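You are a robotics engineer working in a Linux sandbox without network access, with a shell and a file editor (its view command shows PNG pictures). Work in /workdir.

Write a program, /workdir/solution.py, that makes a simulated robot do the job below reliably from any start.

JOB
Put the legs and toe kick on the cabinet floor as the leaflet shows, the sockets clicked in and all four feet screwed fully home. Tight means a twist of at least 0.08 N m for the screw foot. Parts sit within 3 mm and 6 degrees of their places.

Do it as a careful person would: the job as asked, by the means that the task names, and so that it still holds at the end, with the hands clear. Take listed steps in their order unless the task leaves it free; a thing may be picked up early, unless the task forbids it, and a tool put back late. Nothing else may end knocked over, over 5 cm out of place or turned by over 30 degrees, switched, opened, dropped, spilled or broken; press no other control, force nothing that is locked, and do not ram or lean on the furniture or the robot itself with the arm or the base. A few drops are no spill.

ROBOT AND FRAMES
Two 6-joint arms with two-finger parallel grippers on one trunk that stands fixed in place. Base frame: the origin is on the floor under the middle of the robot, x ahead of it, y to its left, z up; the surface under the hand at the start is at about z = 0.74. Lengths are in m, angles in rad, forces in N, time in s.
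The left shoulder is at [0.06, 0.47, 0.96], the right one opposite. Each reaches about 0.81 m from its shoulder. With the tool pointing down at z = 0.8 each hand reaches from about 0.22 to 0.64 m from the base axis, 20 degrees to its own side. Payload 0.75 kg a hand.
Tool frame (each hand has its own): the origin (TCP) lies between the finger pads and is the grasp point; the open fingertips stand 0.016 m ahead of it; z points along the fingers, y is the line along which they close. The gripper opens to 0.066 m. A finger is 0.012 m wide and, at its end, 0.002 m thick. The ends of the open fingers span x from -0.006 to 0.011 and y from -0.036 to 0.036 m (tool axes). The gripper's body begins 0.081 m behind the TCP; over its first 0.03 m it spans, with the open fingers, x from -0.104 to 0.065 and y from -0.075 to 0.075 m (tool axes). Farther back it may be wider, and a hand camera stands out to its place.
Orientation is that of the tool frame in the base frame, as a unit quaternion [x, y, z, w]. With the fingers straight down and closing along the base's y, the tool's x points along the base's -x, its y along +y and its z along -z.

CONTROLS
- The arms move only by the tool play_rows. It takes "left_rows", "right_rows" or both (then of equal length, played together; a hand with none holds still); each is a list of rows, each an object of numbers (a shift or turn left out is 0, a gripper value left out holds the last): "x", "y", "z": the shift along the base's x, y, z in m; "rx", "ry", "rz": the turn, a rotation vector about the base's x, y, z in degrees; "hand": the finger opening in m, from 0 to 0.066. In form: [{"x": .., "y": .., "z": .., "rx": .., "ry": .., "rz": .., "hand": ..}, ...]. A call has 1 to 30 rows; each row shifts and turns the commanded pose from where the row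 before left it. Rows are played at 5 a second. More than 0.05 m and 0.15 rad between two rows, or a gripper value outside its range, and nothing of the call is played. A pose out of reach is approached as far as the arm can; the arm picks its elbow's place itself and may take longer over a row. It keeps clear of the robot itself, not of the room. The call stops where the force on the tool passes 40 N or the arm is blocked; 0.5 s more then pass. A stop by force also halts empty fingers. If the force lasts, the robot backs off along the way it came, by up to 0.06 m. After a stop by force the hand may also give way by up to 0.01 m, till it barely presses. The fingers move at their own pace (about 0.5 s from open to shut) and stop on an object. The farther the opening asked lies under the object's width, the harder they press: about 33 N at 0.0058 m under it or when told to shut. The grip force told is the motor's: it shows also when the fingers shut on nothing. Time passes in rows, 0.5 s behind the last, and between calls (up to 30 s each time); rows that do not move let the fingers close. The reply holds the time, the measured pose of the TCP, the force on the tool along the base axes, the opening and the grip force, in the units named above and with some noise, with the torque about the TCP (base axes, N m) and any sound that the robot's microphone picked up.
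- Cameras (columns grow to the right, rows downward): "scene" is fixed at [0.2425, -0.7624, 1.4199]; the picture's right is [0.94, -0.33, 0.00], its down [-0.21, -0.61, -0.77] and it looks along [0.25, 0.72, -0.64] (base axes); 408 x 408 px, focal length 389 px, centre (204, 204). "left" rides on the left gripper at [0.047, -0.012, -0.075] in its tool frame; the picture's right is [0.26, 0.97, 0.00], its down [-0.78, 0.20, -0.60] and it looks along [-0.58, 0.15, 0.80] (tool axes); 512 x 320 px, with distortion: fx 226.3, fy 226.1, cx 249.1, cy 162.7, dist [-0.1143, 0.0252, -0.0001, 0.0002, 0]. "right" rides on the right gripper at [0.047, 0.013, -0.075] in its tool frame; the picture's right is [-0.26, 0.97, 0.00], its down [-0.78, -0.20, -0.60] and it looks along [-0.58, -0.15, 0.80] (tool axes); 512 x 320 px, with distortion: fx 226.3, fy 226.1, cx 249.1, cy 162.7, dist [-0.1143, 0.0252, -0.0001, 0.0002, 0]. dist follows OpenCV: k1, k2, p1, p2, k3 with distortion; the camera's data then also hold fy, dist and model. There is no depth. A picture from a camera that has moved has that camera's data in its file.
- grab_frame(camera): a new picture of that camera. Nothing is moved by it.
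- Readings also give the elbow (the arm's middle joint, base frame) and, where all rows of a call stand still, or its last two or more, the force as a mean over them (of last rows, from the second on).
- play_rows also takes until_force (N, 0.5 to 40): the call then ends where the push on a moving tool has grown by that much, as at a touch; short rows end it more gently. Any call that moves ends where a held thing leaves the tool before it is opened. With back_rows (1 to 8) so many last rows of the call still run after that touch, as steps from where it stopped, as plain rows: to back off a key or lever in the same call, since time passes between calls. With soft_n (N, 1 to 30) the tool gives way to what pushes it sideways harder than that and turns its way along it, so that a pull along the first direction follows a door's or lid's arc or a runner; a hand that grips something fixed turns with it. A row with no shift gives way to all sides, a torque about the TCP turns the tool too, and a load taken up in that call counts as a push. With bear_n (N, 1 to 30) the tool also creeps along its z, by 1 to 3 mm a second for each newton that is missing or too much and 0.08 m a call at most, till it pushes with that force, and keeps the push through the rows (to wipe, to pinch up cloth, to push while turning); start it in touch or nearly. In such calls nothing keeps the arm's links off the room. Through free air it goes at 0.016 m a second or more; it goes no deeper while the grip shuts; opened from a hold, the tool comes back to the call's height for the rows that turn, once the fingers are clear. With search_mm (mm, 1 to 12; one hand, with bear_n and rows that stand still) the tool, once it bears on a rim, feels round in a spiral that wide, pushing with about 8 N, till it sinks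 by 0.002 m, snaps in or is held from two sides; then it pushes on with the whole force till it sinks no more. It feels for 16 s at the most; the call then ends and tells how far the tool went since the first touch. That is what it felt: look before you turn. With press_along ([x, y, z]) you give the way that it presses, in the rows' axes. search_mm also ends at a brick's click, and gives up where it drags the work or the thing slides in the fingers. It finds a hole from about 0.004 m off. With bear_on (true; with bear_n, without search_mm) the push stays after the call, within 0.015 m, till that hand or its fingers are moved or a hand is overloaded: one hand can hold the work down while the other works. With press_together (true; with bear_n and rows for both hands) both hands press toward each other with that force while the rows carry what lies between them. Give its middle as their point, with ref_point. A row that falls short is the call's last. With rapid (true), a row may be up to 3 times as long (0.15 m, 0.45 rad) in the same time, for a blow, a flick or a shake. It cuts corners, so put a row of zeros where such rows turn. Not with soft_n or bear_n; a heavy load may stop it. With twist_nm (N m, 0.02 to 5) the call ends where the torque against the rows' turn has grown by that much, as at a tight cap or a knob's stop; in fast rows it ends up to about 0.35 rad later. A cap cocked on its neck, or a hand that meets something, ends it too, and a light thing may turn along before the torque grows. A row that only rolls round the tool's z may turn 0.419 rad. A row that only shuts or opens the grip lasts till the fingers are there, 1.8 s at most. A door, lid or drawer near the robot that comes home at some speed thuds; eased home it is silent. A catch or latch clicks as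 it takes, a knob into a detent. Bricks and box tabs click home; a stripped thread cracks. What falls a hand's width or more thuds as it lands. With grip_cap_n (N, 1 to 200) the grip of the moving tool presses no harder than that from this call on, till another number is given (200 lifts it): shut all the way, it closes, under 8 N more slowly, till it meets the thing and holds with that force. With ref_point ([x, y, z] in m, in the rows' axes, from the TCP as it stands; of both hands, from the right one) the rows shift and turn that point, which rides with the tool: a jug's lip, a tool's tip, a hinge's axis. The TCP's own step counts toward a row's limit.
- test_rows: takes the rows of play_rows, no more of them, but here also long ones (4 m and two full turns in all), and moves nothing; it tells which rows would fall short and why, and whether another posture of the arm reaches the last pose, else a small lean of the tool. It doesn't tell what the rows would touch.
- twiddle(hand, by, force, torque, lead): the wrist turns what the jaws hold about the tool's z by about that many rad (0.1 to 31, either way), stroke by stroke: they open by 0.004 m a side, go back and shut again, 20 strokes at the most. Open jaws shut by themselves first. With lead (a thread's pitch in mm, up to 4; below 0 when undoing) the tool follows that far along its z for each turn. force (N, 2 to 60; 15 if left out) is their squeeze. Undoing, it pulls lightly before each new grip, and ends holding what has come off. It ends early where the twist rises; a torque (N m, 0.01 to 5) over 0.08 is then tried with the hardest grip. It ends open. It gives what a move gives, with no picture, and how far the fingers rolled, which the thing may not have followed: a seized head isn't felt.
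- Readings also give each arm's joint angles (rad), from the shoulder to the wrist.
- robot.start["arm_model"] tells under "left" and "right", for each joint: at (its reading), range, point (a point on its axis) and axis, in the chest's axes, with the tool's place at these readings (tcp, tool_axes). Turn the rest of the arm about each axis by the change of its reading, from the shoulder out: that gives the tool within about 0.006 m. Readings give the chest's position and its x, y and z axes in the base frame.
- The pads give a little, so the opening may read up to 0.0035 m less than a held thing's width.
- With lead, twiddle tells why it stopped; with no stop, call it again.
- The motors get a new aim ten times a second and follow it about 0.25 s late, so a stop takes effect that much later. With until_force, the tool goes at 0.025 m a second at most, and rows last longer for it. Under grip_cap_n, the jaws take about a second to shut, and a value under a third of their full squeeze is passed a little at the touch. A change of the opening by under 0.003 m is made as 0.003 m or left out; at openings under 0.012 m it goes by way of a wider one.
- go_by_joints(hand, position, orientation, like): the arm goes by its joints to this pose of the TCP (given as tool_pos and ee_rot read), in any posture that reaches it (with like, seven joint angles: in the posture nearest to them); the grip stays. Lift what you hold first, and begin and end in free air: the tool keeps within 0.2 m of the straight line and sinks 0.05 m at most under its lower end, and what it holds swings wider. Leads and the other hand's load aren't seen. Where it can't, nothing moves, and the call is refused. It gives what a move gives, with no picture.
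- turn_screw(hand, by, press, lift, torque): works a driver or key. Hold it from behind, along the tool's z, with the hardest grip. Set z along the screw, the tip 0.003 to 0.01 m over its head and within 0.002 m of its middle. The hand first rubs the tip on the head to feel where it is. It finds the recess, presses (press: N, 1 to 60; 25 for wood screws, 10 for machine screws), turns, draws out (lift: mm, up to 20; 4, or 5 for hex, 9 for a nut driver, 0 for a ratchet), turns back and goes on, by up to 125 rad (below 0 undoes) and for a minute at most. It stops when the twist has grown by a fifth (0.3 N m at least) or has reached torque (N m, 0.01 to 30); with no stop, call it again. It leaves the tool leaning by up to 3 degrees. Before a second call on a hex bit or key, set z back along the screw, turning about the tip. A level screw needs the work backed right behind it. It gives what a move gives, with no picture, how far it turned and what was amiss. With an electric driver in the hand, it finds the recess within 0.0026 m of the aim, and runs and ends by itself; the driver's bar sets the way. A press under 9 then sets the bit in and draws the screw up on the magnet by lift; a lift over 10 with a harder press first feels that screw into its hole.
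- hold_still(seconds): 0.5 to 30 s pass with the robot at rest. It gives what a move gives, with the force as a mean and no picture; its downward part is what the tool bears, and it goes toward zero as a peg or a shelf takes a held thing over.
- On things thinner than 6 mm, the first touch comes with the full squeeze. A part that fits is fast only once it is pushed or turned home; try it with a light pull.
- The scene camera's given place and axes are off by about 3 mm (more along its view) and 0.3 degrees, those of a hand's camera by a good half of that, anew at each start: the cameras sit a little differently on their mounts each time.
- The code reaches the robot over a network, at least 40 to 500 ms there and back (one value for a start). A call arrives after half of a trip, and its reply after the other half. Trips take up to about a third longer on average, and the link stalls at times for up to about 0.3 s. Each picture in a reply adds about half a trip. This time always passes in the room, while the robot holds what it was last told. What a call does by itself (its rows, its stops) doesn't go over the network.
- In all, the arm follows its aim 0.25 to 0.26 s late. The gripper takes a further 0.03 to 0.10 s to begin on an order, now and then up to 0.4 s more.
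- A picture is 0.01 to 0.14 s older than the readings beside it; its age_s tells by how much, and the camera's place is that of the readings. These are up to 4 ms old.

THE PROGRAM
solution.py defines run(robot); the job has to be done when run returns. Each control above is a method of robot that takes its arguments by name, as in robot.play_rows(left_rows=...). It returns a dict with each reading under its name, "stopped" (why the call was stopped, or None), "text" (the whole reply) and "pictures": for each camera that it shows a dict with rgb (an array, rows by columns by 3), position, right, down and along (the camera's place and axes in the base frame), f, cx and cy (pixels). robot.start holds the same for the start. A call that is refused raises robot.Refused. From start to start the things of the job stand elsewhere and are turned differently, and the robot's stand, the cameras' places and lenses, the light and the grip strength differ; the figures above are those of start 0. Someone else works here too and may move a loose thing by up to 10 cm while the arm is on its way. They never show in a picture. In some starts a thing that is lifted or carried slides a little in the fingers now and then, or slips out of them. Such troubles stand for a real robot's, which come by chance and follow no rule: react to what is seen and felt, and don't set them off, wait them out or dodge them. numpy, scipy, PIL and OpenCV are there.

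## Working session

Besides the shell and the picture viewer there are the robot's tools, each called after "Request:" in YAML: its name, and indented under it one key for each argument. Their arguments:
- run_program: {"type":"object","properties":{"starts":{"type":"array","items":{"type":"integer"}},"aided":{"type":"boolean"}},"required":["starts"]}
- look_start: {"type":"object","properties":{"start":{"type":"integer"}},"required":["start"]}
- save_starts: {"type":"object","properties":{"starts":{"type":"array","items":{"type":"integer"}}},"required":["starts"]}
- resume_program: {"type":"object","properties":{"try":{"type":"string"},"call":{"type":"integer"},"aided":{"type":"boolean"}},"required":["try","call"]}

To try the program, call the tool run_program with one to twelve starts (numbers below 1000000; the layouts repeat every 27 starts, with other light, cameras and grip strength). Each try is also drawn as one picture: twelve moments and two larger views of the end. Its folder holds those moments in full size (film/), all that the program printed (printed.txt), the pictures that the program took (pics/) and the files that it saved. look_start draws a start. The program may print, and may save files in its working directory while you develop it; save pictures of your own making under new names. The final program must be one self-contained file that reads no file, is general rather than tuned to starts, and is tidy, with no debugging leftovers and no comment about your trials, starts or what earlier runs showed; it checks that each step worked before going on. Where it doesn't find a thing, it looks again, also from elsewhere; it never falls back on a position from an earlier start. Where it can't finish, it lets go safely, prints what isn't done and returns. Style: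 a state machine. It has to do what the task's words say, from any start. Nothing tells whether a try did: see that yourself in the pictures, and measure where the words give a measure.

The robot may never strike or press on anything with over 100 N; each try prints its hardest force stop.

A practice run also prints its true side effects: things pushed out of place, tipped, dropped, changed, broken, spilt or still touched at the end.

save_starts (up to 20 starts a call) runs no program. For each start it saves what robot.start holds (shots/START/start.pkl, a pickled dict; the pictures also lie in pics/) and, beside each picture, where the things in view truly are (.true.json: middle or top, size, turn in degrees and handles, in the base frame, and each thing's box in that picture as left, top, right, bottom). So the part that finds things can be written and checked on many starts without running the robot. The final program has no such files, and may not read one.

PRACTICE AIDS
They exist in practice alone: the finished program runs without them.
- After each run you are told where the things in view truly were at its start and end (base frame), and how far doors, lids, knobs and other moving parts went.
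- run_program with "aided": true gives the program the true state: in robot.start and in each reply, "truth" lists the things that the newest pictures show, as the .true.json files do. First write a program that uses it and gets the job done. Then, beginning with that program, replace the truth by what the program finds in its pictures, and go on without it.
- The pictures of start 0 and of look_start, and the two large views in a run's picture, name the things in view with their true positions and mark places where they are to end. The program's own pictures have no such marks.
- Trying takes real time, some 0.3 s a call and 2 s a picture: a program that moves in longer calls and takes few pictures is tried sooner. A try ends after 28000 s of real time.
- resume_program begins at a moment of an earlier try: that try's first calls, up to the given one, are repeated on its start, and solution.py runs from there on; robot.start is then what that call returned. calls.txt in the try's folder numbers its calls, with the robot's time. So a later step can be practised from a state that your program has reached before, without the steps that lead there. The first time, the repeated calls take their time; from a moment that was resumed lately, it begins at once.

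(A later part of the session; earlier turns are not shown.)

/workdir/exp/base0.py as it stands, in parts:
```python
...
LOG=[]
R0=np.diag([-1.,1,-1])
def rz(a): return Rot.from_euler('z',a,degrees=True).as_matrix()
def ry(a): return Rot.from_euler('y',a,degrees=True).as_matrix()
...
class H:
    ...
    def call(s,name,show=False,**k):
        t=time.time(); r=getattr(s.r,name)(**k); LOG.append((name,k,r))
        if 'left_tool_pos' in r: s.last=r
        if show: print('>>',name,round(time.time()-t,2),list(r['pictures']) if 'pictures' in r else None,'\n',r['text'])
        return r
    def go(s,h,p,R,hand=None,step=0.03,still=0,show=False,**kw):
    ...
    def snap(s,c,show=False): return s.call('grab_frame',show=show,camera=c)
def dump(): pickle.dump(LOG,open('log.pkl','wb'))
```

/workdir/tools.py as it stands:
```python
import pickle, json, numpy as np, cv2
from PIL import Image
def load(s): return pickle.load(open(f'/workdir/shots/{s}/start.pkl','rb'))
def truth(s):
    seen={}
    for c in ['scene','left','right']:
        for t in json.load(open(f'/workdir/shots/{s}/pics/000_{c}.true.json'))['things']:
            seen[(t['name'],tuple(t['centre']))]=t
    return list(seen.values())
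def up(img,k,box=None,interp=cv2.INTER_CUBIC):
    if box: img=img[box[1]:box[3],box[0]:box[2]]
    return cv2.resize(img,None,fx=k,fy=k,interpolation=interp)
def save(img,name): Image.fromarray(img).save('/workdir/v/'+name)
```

```bash
cd /workdir; ls runs/004_start0 runs/004_start0/pics | head -40; head -c 5500 runs/004_start0/printed.txt; head -20 runs/004_start0/calls.txt
```

```text
runs/004_start0:
calls.txt
film
film.png
log.pkl
pics
printed.txt
solution.py

runs/004_start0/pics:
000_left.json
000_left.png
000_right.json
000_right.png
000_scene.json
000_scene.png
003_left.json
003_left.png
009_left.json
009_left.png
011_left.json
011_left.png
014_left.json
014_left.png
018_left.json
018_left.png
020_left.json
020_left.png
023_left.json
023_left.png
025_left.json
025_left.png
028_left.json
028_left.png
030_left.json
030_left.png
033_left.json
033_left.png
035_left.json
035_left.png
/workdir/runs/004_start0 ['.link', 'solution.py', 'printed.txt', 'pics'] 2 True ['Refused', 'start']
>> play_rows 0.57 [] 
 clock: 1.1
left_tool_pos: [0.3603, 0.2131, 1.051]
left_ee_rot: [0.0, 1.0, 0.003, -0.003]
left_contact_force: [0.3, -0.7, -0.5]
left_mean force: [0.5, -0.56, 0.23]
left_moment: [0.11, 0.0, 0.02]
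left_opening: 0.0661
left_finger_force: 0.1
left_joint angles: [0.709, 0.127, 0.0, 1.44, 0.0, 1.583, 0.707]
left_elbow: [0.1341, 0.4071, 1.25]
right_tool_pos: [0.2805, -0.0727, 1.0467]
right_ee_rot: [-0.001, 1.0, -0.004, -0.004]
right_contact_force: [3.4, 6.5, 4.2]
right_mean force: [2.87, 6.99, 4.65]
right_moment: [-0.31, 0.11, -0.01]
right_opening: 0.0661
right_finger_force: 0.1
right_joint angles: [1.063, 0.346, 0.0, 1.145, 0.005, 1.662, 1.059]
right_elbow: [0.137, -0.3321, 1.222]
left joints allow a turn about the tool's z of: [3.665, -2.269]
chest position: [0.0001, -0.0001, 0.9601]
chest axes: [[1.0, 0.0, 0.0], [0.0, 1.0, 0.0], [0.0, 0.0, 1.0]]
>> play_rows 0.65 [] 
 clock: 2.4
left_tool_pos: [0.3603, 0.2131, 1.051]
left_ee_rot: [0.0, 1.0, 0.003, -0.003]
left_contact_force: [0.0, -0.7, 0.8]
left_mean force: [0.66, -0.64, 0.66]
left_moment: [0.06, -0.05, -0.05]
left_opening: 0.0661
left_finger_force: 0.1
left_joint angles: [0.709, 0.127, 0.0, 1.44, 0.0, 1.583, 0.707]
left_elbow: [0.1341, 0.4071, 1.25]
right_tool_pos: [0.2806, -0.0727, 1.0465]
right_ee_rot: [-0.001, 1.0, -0.004, -0.004]
right_contact_force: [2.6, 5.7, 2.7]
right_mean force: [2.63, 6.1, 4.29]
right_moment: [-0.36, 0.11, 0.02]
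right_opening: 0.0661
right_finger_force: 0.0
right_joint angles: [1.063, 0.344, 0.0, 1.145, 0.005, 1.662, 1.059]
right_elbow: [0.1372, -0.3332, 1.222]
left joints allow a turn about the tool's z of: [3.665, -2.269]
chest position: [0.0001, -0.0001, 0.9601]
chest axes: [[1.0, 0.0, 0.0], [0.0, 1.0, 0.0], [0.0, 0.0, 1.0]]
>> grab_frame 0.65 ['left'] 
 taken
>> hold_still 0.76 [] 
 clock: 4.5
left_tool_pos: [0.3603, 0.2131, 1.051]
left_ee_rot: [0.0, 1.0, 0.003, -0.003]
left_contact_force: [0.7, -0.6, 1.7]
left_mean force: [0.12, -0.45, 0.47]
left_moment: [0.02, -0.01, 0.01]
left_opening: 0.0661
left_finger_force: 0.0
left_joint angles: [0.707, 0.127, 0.0, 1.44, 0.0, 1.583, 0.707]
left_elbow: [0.1341, 0.4071, 1.25]
right_tool_pos: [0.2806, -0.0728, 1.0463]
right_ee_rot: [-0.001, 1.0, -0.004, -0.004]
right_contact_force: [1.3, 4.6, 3.2]
right_mean force: [2.0, 4.85, 3.33]
right_moment: [-0.32, 0.05, -0.02]
right_opening: 0.0661
right_finger_force: 0.1
right_joint angles: [1.061, 0.344, 0.0, 1.147, 0.005, 1.662, 1.059]
right_elbow: [0.1372, -0.3332, 1.222]
chest position: [0.0001, -0.0001, 0.9601]
chest axes: [[1.0, 0.0, 0.0], [0.0, 1.0, 0.0], [0.0, 0.0, 1.0]]
>> test_rows 0.29 [] 
 left hand would fall short: row 1 (row 1: the arm is stretched; short by 0.083 m and 0.0 rad; no clear posture reaches the last pose from here)
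right go [ 0.25 -0.45  1.05] err mm [3.1 1.3 8.1] [0.8 0.1 0.1] F [10.1, 1.4, 4.6] t 8.5 None
>> play_rows 1.35 [] 
 clock: 10.8
left_tool_pos: [0.5458, 0.1505, 1.0184]
left_ee_rot: [0.005, 0.955, -0.001, 0.296]
left_contact_force: [-14.7, 12.8, -4.4]
left_moment: [0.13, 0.29, 0.15]
left_opening: 0.0661
left_finger_force: 0.0
left_joint angles: [0.707, 0.478, 0.0, 1.145, -0.424, 1.077, 0.815]
left_elbow: [0.2049, 0.3459, 1.1991]
right_tool_pos: [0.2525, -0.4499, 1.0577]
right_ee_rot: [0.001, 1.0, 0.008, -0.002]
right_contact_force: [9.4, 1.0, 4.9]
right_moment: [-0.03, 0.02, -0.03]
right_opening: 0.0661
right_finger_force: 0.1
right_joint angles: [0.087, -0.55, 0.0, 2.086, 0.016, 1.609, 0.089]
right_elbow: [-0.0461, -0.4791, 1.2471]
left joints allow a turn about the tool's z of: [3.84, -2.094]
chest position: [0.0001, -0.0001, 0.9601]
chest axes: [[1.0, 0.0, 0.0], [0.0, 1.0, 0.0], [0.0, 0.0, 1.0]]
left go [0.55 0.15 1.02] err mm [-4.2  0.5 -1.6] [ 0.1  0.6 -0.6] F [-14.7, 12.8, -4.4] t 10.8 None
left go [0.66 0.1  0.98] err mm [-3.6  0.4  3.6] [-0.3 -0.5 -1. ] F [-8.8, 6.5, 0.2] t 13.5 None
left go [0.68 0.05 1.05] err mm [-24.1  50.9 -72.5] [ 0.1 10.  -0.9] F [-6.7, 4.9, 1.1] t 15.2 None
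left go [0.45 0.15 1.  ] err mm [-21.1  48.9 -84.2] [ 0.8 10.6  0. ] F [17.3, -11.8, -2.1] t 18.5 None
left go [0.42 0.1  1.  ] err mm [-23.   55.5 -77.7] [ 0.7 10.4  0.1] F [-4.8, 3.8, -5.2] t 19.9 None
left go [0.42 0.1  0.9 ] err mm [-22.5  52.3 -63.2] [-0.5  9.3  0.3] F [3.4, -1.4, 6.0] t 22.2 None
left go [0.42 0.15 0.95] err mm [-25.6  51.2 -82. ] [7.6 8.1 0.1] F [12.2, -10.9, -6.3] t 25.5 None
left go [0.42 0.15 0.95] err mm [-26.   52.3 -79. ] [ 8.   8.5 -0.4] F [11.7, -11.2, -4.0] t 28.2 None
left go [0.35 0.15 0.85] err mm [ -1.9  49.1 -35.8] [ 9.8  9.1 -1. ] F [1.5, 2.2, 2.6] t 30.7 None
left go [0.403 0.329 0.86 ] err mm [ -8.   50.6 -38.7] [-0.8 13.6 -0.3] F [-13.1, 2.9, 2.7] t 34.3 None
left go [0.403 0.329 0.81 ] err mm [  0.7  48.7 -14. ] [-1.6 12.1 -1.8] F [4.1, -0.5, 3.5] t 36.5 stopped in row 2 (left hand): the force on the tool passed its limit at 45 N (the readings are from after the stop); the commanded pose is now the measured one
left go [0.36  0.329 0.81 ] err mm [ -0.4  51.8 -17.4] [-0.2 13.3 -1.4] F [11.6, -3.0, -8.6] t 39.0 None
left go [0.3  0.45 1.05] err mm [  4.5  47.3 -16. ] [-1.6 12.4 -1.4] F [-3.2, -1.2, -8.1] t 42.7 None
right go [ 0.42 -0.1   1.  ] err mm [-2.5 -2.6  0.8] [0.1 0.3 0. ] F [-16.0, -18.0, -8.4] t 47.0 None
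right go [ 0.42 -0.1   0.9 ] err mm [-0.9 -1.   6.9] [ 0.6 -0.1 -0.1] F [2.8, 4.4, 5.4] t 49.3 None
right go [ 0.55 -0.1   0.88] err mm [-4.71 1.1 s play_rows
2 2.4 s play_rows
3 2.8 s grab_frame
4 4.5 s hold_still
5 5.0 s test_rows
6 8.5 s play_rows
7 10.8 s play_rows
8 11.2 s grab_frame
9 13.5 s play_rows
10 13.9 s grab_frame
11 15.2 s play_rows
12 15.6 s grab_frame
13 18.5 s play_rows
14 19.9 s play_rows
15 20.3 s grab_frame
16 22.2 s play_rows
17 22.7 s grab_frame
18 25.5 s play_rows
19 25.9 s grab_frame
20 28.2 s play_rows
```

```bash
cd /workdir; ls runs/004_start0/pics/*.png | tr '\n' ' '; python3 -c "
from tools import *
P='runs/004_start0/pics/'
im=lambda n: np.array(Image.open(P+n+'.png').convert('RGB'))
import glob
fs=sorted(glob.glob(P+'*left.png'))[2:]
print(fs)
ims=[np.array(Image.open(f).convert('RGB')) for f in fs]
save(np.vstack([up(ims[i],2.5)[::-1,::-1] for i in (0,1)]),'a.png')
ims=ims[2:]+[ims[0]*0]*3
save(np.vstack([np.hstack(ims[i*3:i*3+3]) for i in range(4)]),'b.png')
fs=sorted(glob.glob(P+'*right.png'))[1:]
ims=[np.array(Image.open(f).convert('RGB')) for f in fs]; ims+=[ims[0]*0]*3
save(np.vstack([np.hstack(ims[i*3:i*3+3]) for i in range(3)]),'c.png')
"
```

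```text
runs/004_start0/pics/000_left.png runs/004_start0/pics/000_right.png runs/004_start0/pics/000_scene.png runs/004_start0/pics/003_left.png runs/004_start0/pics/009_left.png runs/004_start0/pics/011_left.png runs/004_start0/pics/014_left.png runs/004_start0/pics/018_left.png runs/004_start0/pics/020_left.png runs/004_start0/pics/023_left.png runs/004_start0/pics/025_left.png runs/004_start0/pics/028_left.png runs/004_start0/pics/030_left.png runs/004_start0/pics/033_left.png runs/004_start0/pics/035_left.png runs/004_start0/pics/038_left.png runs/004_start0/pics/040_right.png runs/004_start0/pics/043_right.png runs/004_start0/pics/045_right.png runs/004_start0/pics/048_right.png runs/004_start0/pics/050_right.png runs/004_start0/pics/052_right.png runs/004_start0/pics/055_right.png runs/004_start0/pics/057_right.png runs/004_start0/pics/058_scene.png ['runs/004_start0/pics/009_left.png', 'runs/004_start0/pics/011_left.png', 'runs/004_start0/pics/014_left.png', 'runs/004_start0/pics/018_left.png', 'runs/004_start0/pics/020_left.png', 'runs/004_start0/pics/023_left.png', 'runs/004_start0/pics/025_left.png', 'runs/004_start0/pics/028_left.png', 'runs/004_start0/pics/030_left.png', 'runs/004_start0/pics/033_left.png', 'runs/004_start0/pics/035_left.png', 'runs/004_start0/pics/038_left.png']
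```

View /workdir/v/a.png

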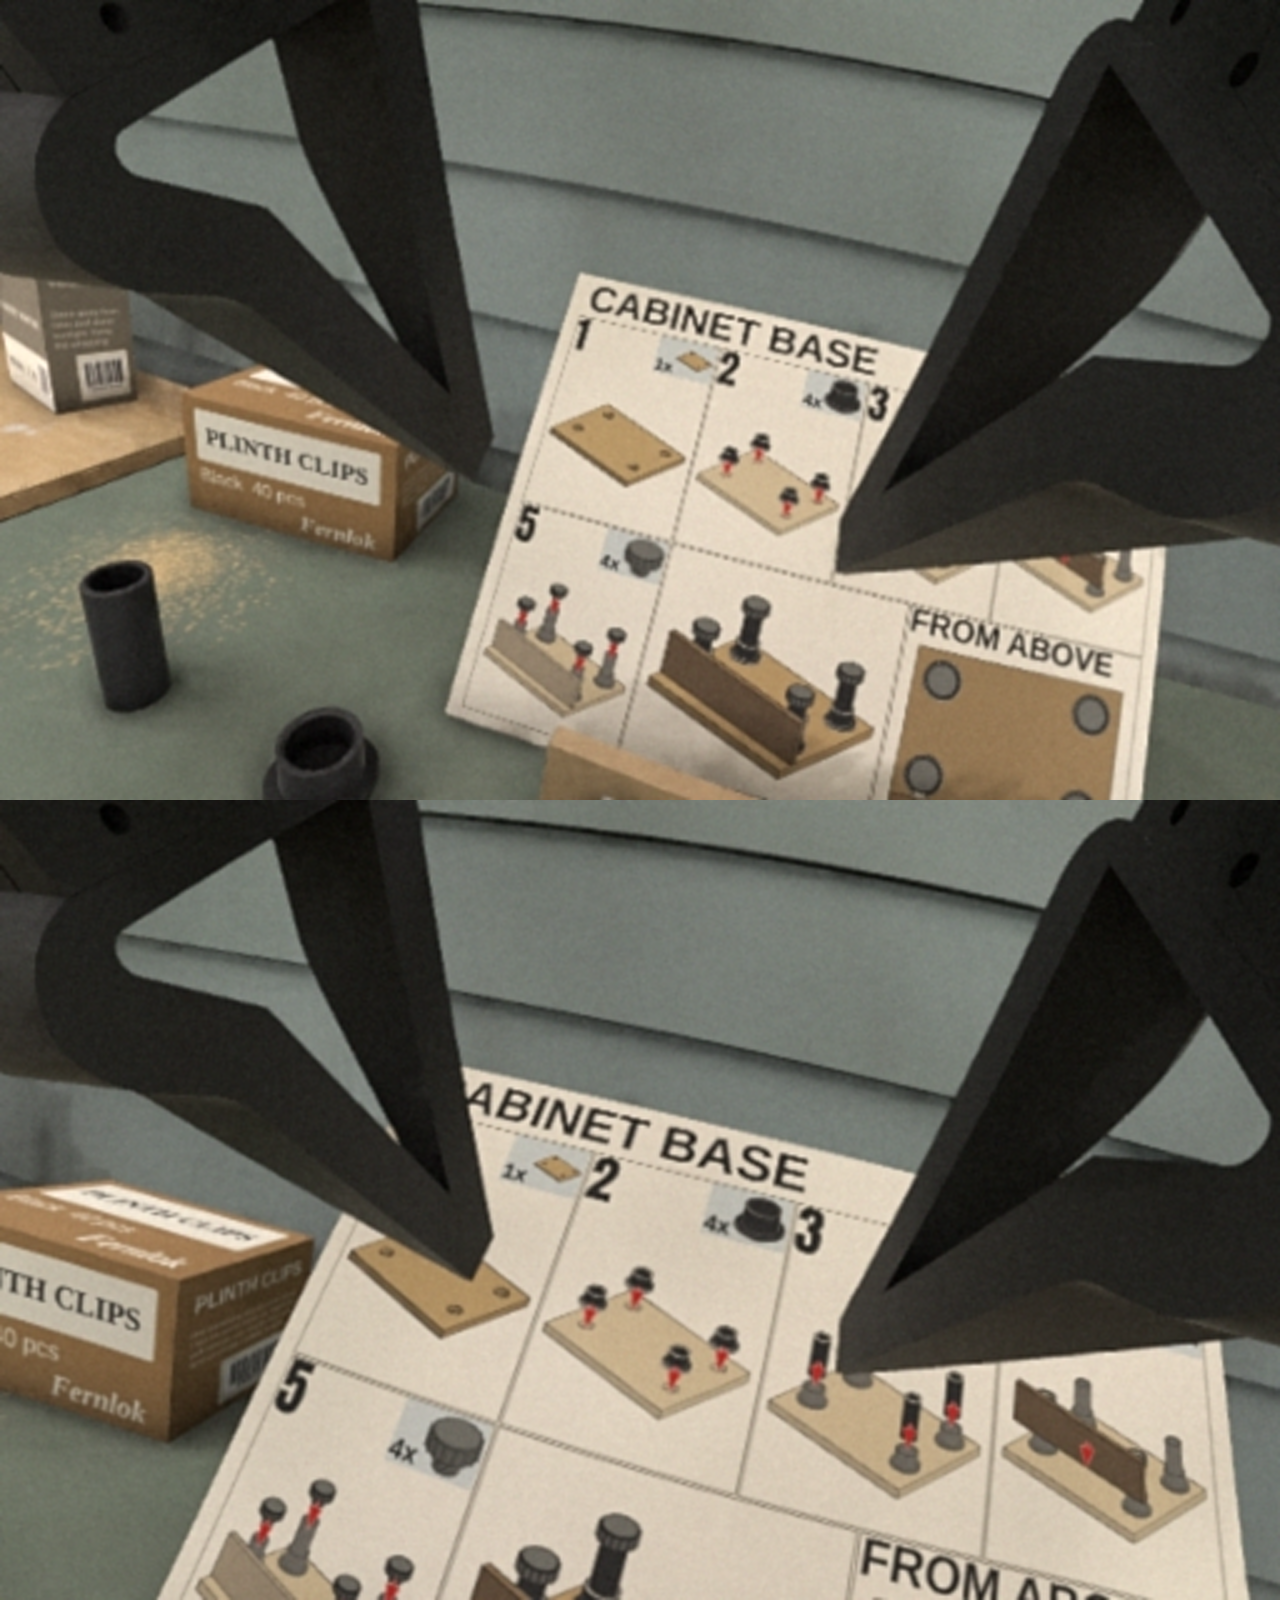

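View /workdir/v/b.png

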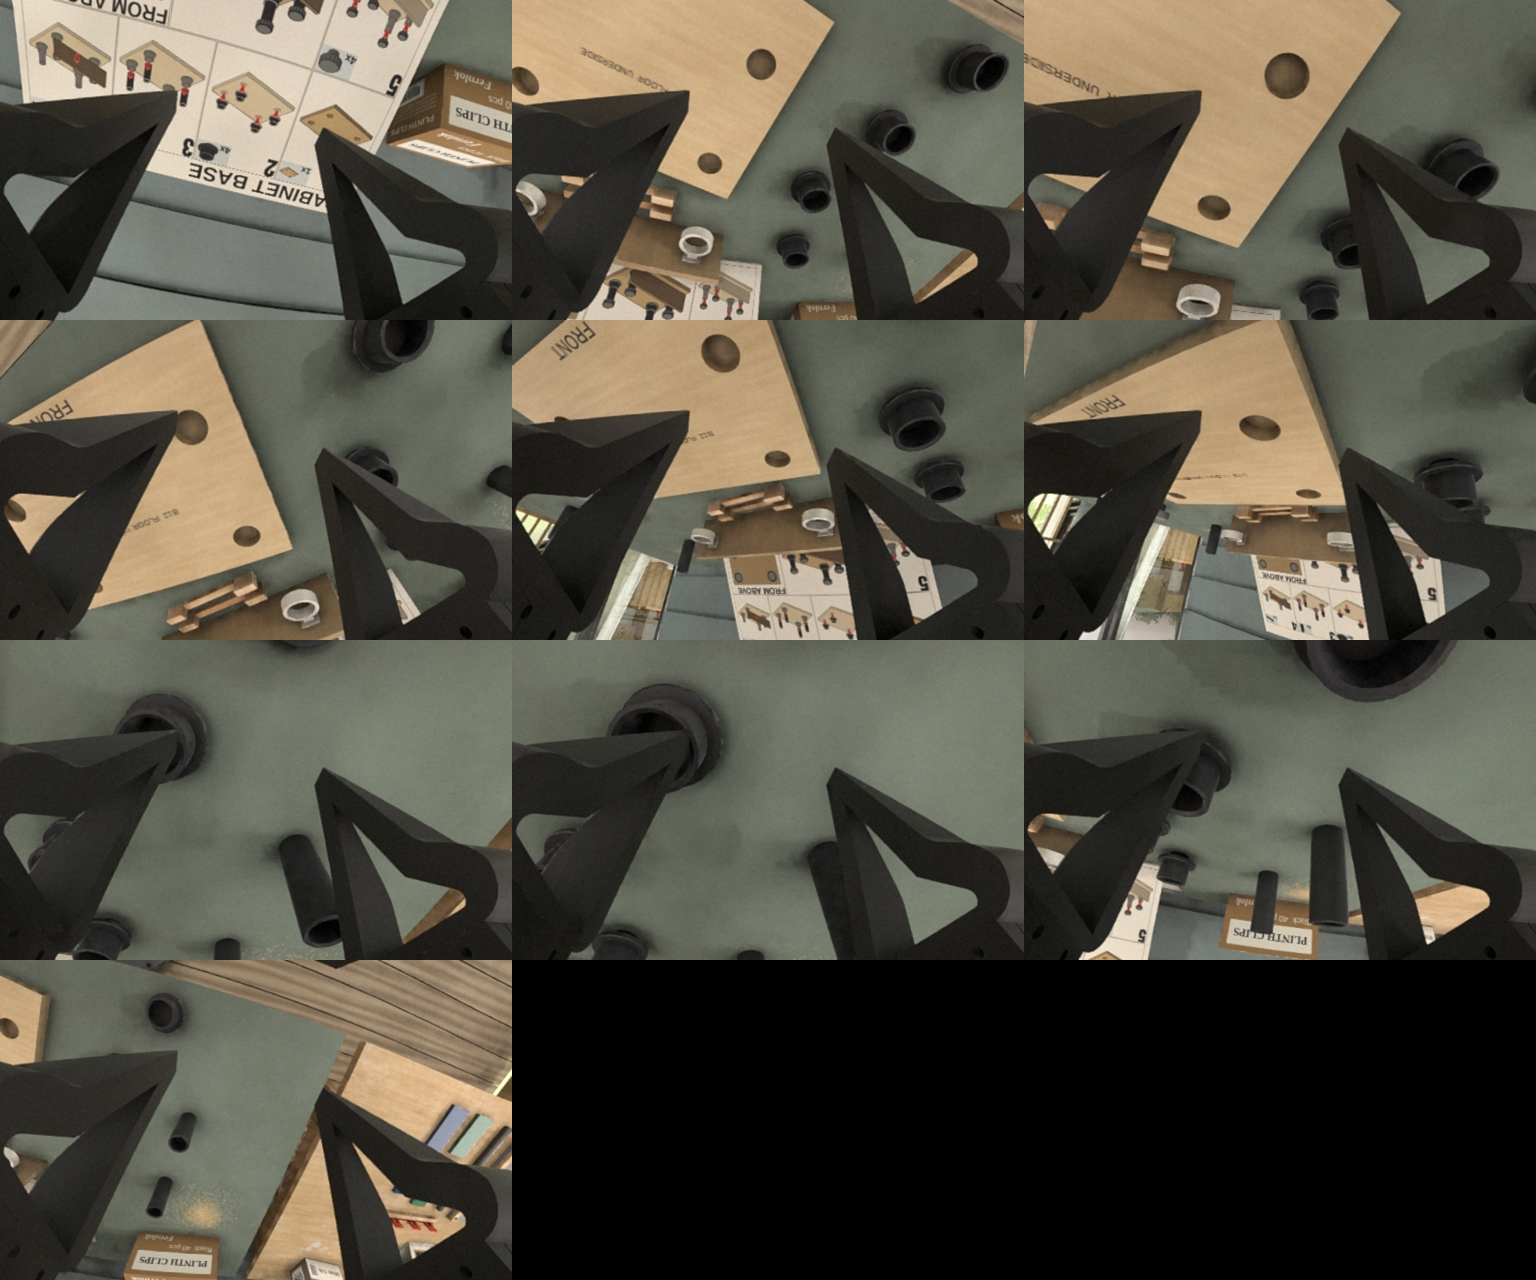

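View /workdir/v/c.png

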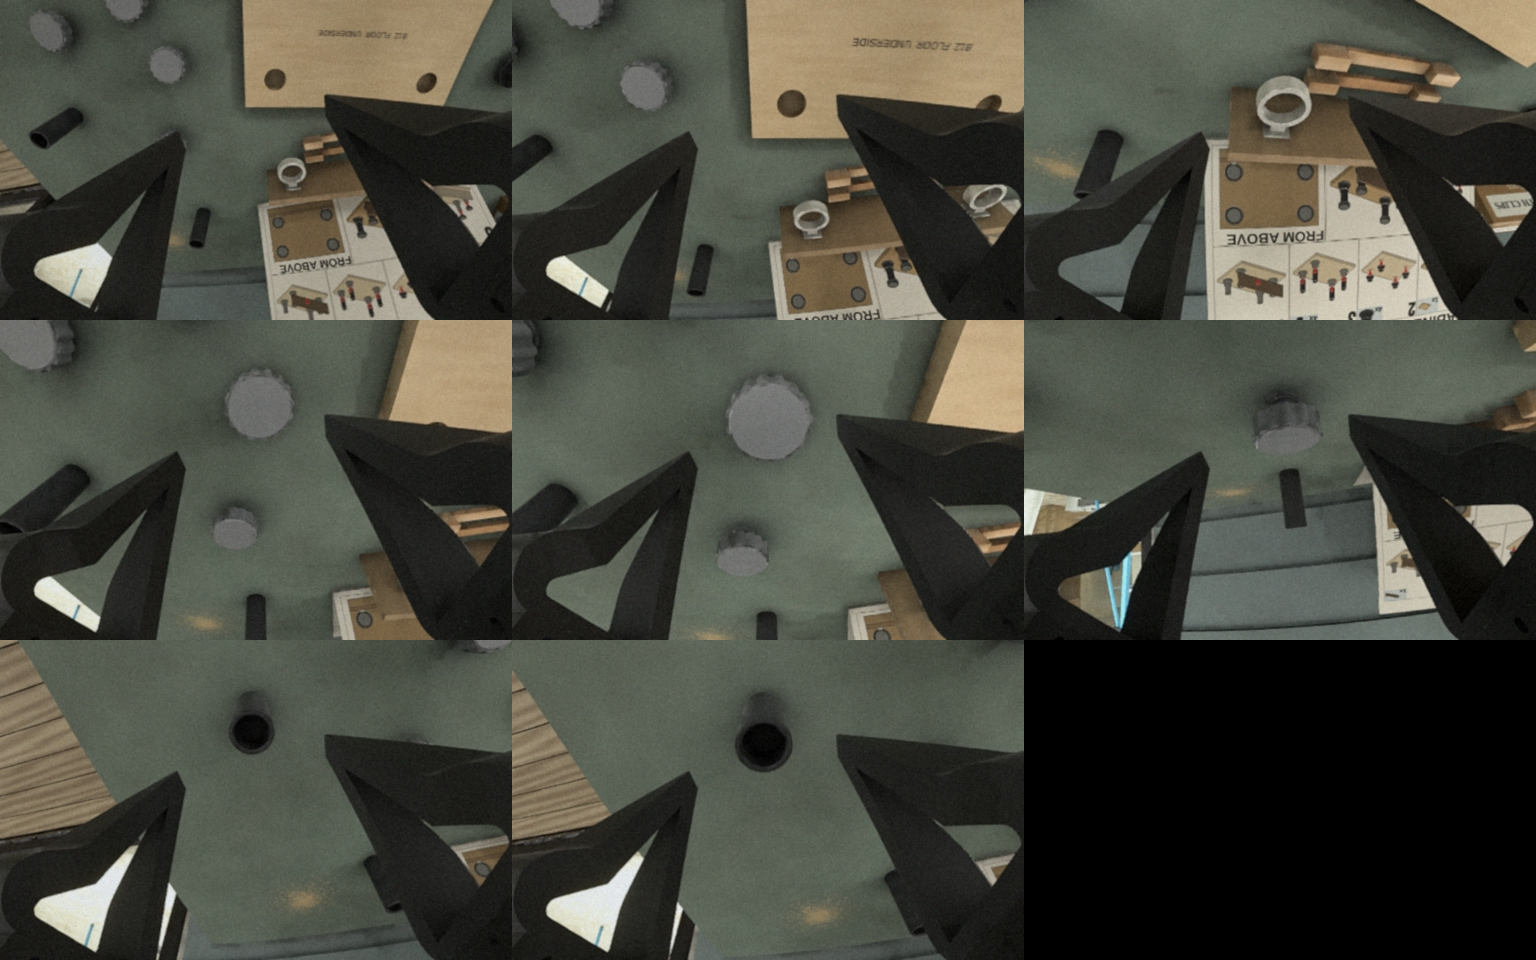

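```bash
cd /workdir; cat > /tmp/k.py <<'E'
from tools import *
from scipy.spatial.transform import Rotation as Rot
np.set_printoptions(precision=4,suppress=True,linewidth=150)
def zero(m):
    P=np.array(m['point']);A=np.array(m['axis']);q=np.array(m['at']);p=np.array(m['tcp']);R=np.array(m['tool_axes']).T
    for j in range(7):
        if j==2: continue
        a=A[j]/np.linalg.norm(A[j]);Q=Rot.from_rotvec(-a*q[j]).as_matrix();c=P[j].copy()
        P[j+1:]=(P[j+1:]-c)@Q.T+c;A[j+1:]=A[j+1:]@Q.T;p=Q@(p-c)+c;R=Q@R
    return P,A,p,R
for s in (0,5):
  for h in('left','right'):
    P,A,p,R=zero(load(s)['arm_model'][h]);print(s,h);print(np.hstack([P,A]));print(p,R.ravel())
for s in range(6):
  st=load(s)
  for h in('left','right'):
    pic=st['pictures'][h];R=Rot.from_quat(st[h+'_ee_rot']).as_matrix()
    R=np.array(st['arm_model'][h]['tool_axes']).T
    print(h,R.T@(pic['position']-st[h+'_tool_pos']),R.T@pic['right'],R.T@pic['down'],R.T@pic['along'])
E
PYTHONPATH=. python3 /tmp/k.py
```

```text
Traceback (most recent call last):
  File "/tmp/k.py", line 1, in <module>
    from tools import *
  File "/workdir/tools.py", line 1, in <module>
    import pickle, json, numpy as np, cv2
ModuleNotFoundError: No module named 'cv2'
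```

```bash
cd /workdir; echo $PYTHONPATH; echo "import sys; sys.path.insert(0,'/workdir')" | cat - /tmp/k.py > /tmp/k2.py; python3 /tmp/k2.py; which gcc cc g++ clang; python3 --version; ls $(echo $PYTHONPATH | tr ':' ' ')
```

```text
0 left
[[ 0.06    0.47   -0.0481  0.      0.     -1.    ]
 [ 0.06    0.47    0.     -0.      1.      0.    ]
 [ 0.06    0.47    0.      0.      0.      0.    ]
 [ 0.1196  0.47    0.3    -0.      1.      0.    ]
 [ 0.1196  0.47    0.5     0.0001  0.     -1.    ]
 [ 0.1195  0.47    0.6    -0.      1.      0.    ]
 [ 0.1195  0.47    0.7047  0.0001 -0.     -1.    ]]
[0.1194 0.47   0.7997] [ 1.      0.0008 -0.0008 -0.0007  1.      0.      0.0008 -0.      1.    ]
0 right
[[ 0.06   -0.47   -0.048   0.      0.      1.    ]
 [ 0.06   -0.47    0.      0.0001  1.      0.    ]
 [ 0.06   -0.47    0.      0.      0.      0.    ]
 [ 0.1195 -0.47    0.3     0.0001  1.      0.    ]
 [ 0.1195 -0.47    0.5     0.0001 -0.      1.    ]
 [ 0.1196 -0.47    0.5999  0.0001  1.     -0.0001]
 [ 0.1195 -0.47    0.7047  0.0002  0.0001  1.    ]]
[ 0.1195 -0.47    0.7997] [ 1.     -0.0008 -0.0006  0.0008  1.      0.      0.0006 -0.      1.    ]
5 left
[[ 0.06    0.47   -0.048   0.      0.     -1.    ]
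 [ 0.06    0.47    0.      0.0001  1.      0.    ]
 [ 0.06    0.47    0.      0.      0.      0.    ]
 [ 0.1195  0.47    0.3     0.0001  1.      0.    ]
 [ 0.1195  0.47    0.5001 -0.0001  0.     -1.    ]
 [ 0.1195  0.47    0.6     0.      1.      0.    ]
 [ 0.1195  0.47    0.7047 -0.0002  0.     -1.    ]]
[0.1195 0.4701 0.7998] [ 1.      0.001  -0.0006 -0.001   1.     -0.0001  0.0006  0.0001  1.    ]
5 right
[[ 0.06   -0.47   -0.0481  0.      0.      1.    ]
 [ 0.06   -0.47    0.     -0.0001  1.      0.    ]
 [ 0.06   -0.47    0.      0.      0.      0.    ]
 [ 0.1195 -0.47    0.3    -0.0001  1.     -0.    ]
 [ 0.1195 -0.47    0.5    -0.0001 -0.0001  1.    ]
 [ 0.1195 -0.47    0.6    -0.0002  1.     -0.    ]
 [ 0.1194 -0.47    0.7047 -0.0001  0.      1.    ]]
[ 0.1193 -0.47    0.7997] [ 1.     -0.0011 -0.0009  0.001   1.      0.      0.0009  0.      1.    ]
left [ 0.0473 -0.013  -0.0752] [ 0.2566  0.9666 -0.0004] [-0.7751  0.2056 -0.5975] [-0.5775  0.1535  0.8019]
right [ 0.0459  0.0128 -0.0755] [-0.2557  0.9668 -0.0009] [-0.7752 -0.2057 -0.5975] [-0.5778 -0.1521  0.8018]
left [ 0.0476 -0.0124 -0.0753] [0.2569 0.9665 0.0015] [-0.7739  0.2065 -0.5987] [-0.5789  0.1528  0.8009]
right [ 0.0473  0.0119 -0.0754] [-0.2553  0.9668 -0.0001] [-0.7744 -0.2044 -0.5989] [-0.5791 -0.1528  0.8008]
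left [ 0.0469 -0.0122 -0.0751] [0.2562 0.9665 0.0009] [-0.7754  0.2061 -0.5971] [-0.5773  0.1524  0.8022]
right [ 0.0478  0.0129 -0.0755] [-0.2553  0.9669  0.0006] [-0.7756 -0.2045 -0.5973] [-0.5774 -0.153   0.8019]
left [ 0.0466 -0.0129 -0.0753] [0.2546 0.9671 0.0009] [-0.7754  0.2048 -0.5973] [-0.5778  0.1515  0.8019]
right [ 0.0468  0.0136 -0.0753] [-0.2575  0.9663  0.0001] [-0.7748 -0.2064 -0.5974] [-0.5772 -0.1539  0.8018]
left [ 0.0474 -0.0122 -0.0754] [ 0.258   0.9661 -0.    ] [-0.7753  0.2071 -0.5967] [-0.5767  0.1539  0.8025]
right [ 0.0477  0.0121 -0.0753] [-0.2542  0.9672  0.0002] [-0.7762 -0.2038 -0.5967] [-0.577  -0.1519  0.8025]
left [ 0.0469 -0.012  -0.075 ] [0.2551 0.9669 0.002 ] [-0.7759  0.2059 -0.5963] [-0.577   0.1507  0.8028]
right [ 0.048   0.0131 -0.0753] [-0.2568  0.9665  0.0019] [-0.7753 -0.2049 -0.5975] [-0.5769 -0.155   0.802 ]
Python 3.13.15
cv2
opencv_python_headless-4.12.0.88.dist-info
opencv_python_headless.libs
robot_link.py

/workdir:
exp
pics
runs
shots
solution.py
start0
tools.py
vwhich: no gcc in (/usr/local/sbin:/usr/local/bin:/usr/sbin:/usr/bin:/sbin:/bin)
which: no cc in (/usr/local/sbin:/usr/local/bin:/usr/sbin:/usr/bin:/sbin:/bin)
which: no g++ in (/usr/local/sbin:/usr/local/bin:/usr/sbin:/usr/bin:/sbin:/bin)
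which: no clang in (/usr/local/sbin:/usr/local/bin:/usr/sbin:/usr/bin:/sbin:/bin)
```

```bash
cd /workdir; cat > exp/kin.py <<'E'
import numpy as np
from scipy.spatial.transform import Rotation as Rot
SH={'left':np.array([0.06,0.47,0.96]),'right':np.array([0.06,-0.47,0.96])}
UP=np.array([0.05955,0,0.3]); L1=float(np.hypot(0.05955,0.3)); PHI=float(np.arctan2(0.05955,0.3)); L2=0.3; L3=0.1997
def Rz(a): c,s=np.cos(a),np.sin(a); return np.array([[c,-s,0],[s,c,0],[0,0,1.]])
def Ry(a): c,s=np.cos(a),np.sin(a); return np.array([[c,0,s],[0,1,0],[-s,0,c]])
def Rx(a): c,s=np.cos(a),np.sin(a); return np.array([[1,0,0],[0,c,-s],[0,s,c]])
def chain(h,q):
    A=Rz(q[0]); B=A@Ry(q[1]); C=B@Ry(q[2]); D=C@Rz(q[3]); E=D@Ry(q[4]); F=E@Rz(q[5])
    s=SH[h]; e=s+B@UP; w=e+L2*C[:,2]; p=w+L3*F[:,2]
    return p,F,np.array([s,s,e,w,w,w]),np.array([[0,0,1.],A[:,1],A[:,1],C[:,2],D[:,1],F[:,2]])
def fk(h,q): return chain(h,q)[:2]
def jac(h,q):
    p,R,P,A=chain(h,q); return np.vstack([np.cross(A,p-P).T,A.T])
def ik(h,p,R,dmax=0.6058):
    w=p-L3*R[:,2]-SH[h]; r=np.hypot(w[0],w[1]); d=np.hypot(r,w[2])
    if d>dmax or d<0.1: return None
    e=np.arccos(np.clip((d*d-L1*L1-L2*L2)/(2*L1*L2),-1,1))
    a1=np.arctan2(r,w[2])-np.arctan2(L2*np.sin(e),L1+L2*np.cos(e))
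    q1=np.arctan2(w[1],w[0]); M=(Rz(q1)@Ry(a1+e)).T@R
    return np.array([q1,a1-PHI,e+PHI,np.arctan2(M[1,2],M[0,2]),np.arccos(np.clip(M[2,2],-1,1)),np.arctan2(M[2,1],-M[2,0])])
E
cat > exp/e2.py <<'E'
CAMP={'left':np.array([0.0472,-0.0126,-0.0753]),'right':np.array([0.0472,0.0126,-0.0753])}
def run(robot):
    h=H(robot); rng=np.random.default_rng(1)
    fl=[t for t in robot.start['truth'] if t['name']=='cabinet floor'][0] if isinstance(robot.start['truth'],list) else None
    c=np.array(fl['centre'])
    def path_ok(a,p,R):
        p0,Q0=h.cmd[a]; rv=Rot.from_matrix(R@Q0.T).as_rotvec(); ql=None
        for t in np.linspace(0,1,30):
            q=ik(a,p0+t*(p-p0),Rot.from_rotvec(t*rv).as_matrix()@Q0,0.595)
            if q is None or abs(q[5])>2.9 or abs(q[3])>1.7 or not .35<q[4]<2.1: return False
            if ql is not None and np.abs(q-ql).max()>1: return False
            ql=q
        return True
    try:
        for a,o,sg in(('left','right',1),('right','left',-1)):
            h.go(o,[0.25,-0.5*sg,1.05],R0)
            n=0
            while n<36:
                p=np.array([rng.uniform(.27,.58),sg*rng.uniform(-.08,.40),rng.uniform(.92,1.05)])
                az=rng.uniform(-180,180); tilt=rng.choice([0,0,15,30,45]); yaw=rng.uniform(-200,200)
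                R=rz(az)@ry(tilt)@rz(-az)@rz(yaw)@R0
                cam=p+R@CAMP[a]; al=R@np.array([-.577,.153*sg,.802]); dn=R@np.array([-.775,.205*sg,-.598])
                look=al-0.35*dn; hit=cam+look*(0.758-cam[2])/look[2]
                if look[2]>-.5 or np.linalg.norm(hit[:2]-c[:2])>0.10 or p[0]-0.2*R[0,2]>0.6 or p[0]-0.2*R[0,2]<0.2 or not path_ok(a,p,R): continue
                h.go(a,p,R,step=0.04); LOG.append(('cmd',a,(p,R))); h.call('hold_still',seconds=0.6); h.snap(a); n+=1
    finally: dump()
E
cat exp/base0.py exp/kin.py exp/e2.py > solution.py; python3 -c "
import pickle
L=pickle.load(open('runs/004_start0/log.pkl','rb')); print(type(L[0][2]['truth']), str(L[0][2]['truth'])[:300]); print([ (k) for k in L[3][2]]); print(str(L[3][2]['truth'])[:200]); print(str(L[2][2].get('truth'))[:200])"
```

```text
<class 'list'> [{'name': 'cabinet floor', 'centre': [0.408, 0.037, 0.749], 'size': [0.304, 0.24, 0.018], 'yaw': -101.0, 'tilt': 0, 'foot_top_z': [0.74, 0.758]}, {'name': 'cabinet leg', 'centre': [0.629, 0.429, 0.782], 'size': [0.032, 0.032, 0.085], 'yaw': -72.0, 'tilt': 0, 'foot_top_z': [0.74, 0.825]}, {'name': 'c
['stopped', 'text', 'taken', 'truth', 'pictures']
[{'name': 'cabinet floor', 'centre': [0.408, 0.037, 0.749], 'size': [0.304, 0.24, 0.018], 'yaw': -101.0, 'tilt': 0, 'foot_top_z': [0.74, 0.758]}, {'name': 'cabinet leg', 'centre': [0.629, 0.429, 0.782
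[{'name': 'cabinet floor', 'centre': [0.408, 0.037, 0.749], 'size': [0.304, 0.24, 0.018], 'yaw': -101.0, 'tilt': 0, 'foot_top_z': [0.74, 0.758]}, {'name': 'cabinet leg', 'centre': [0.629, 0.429, 0.782
```

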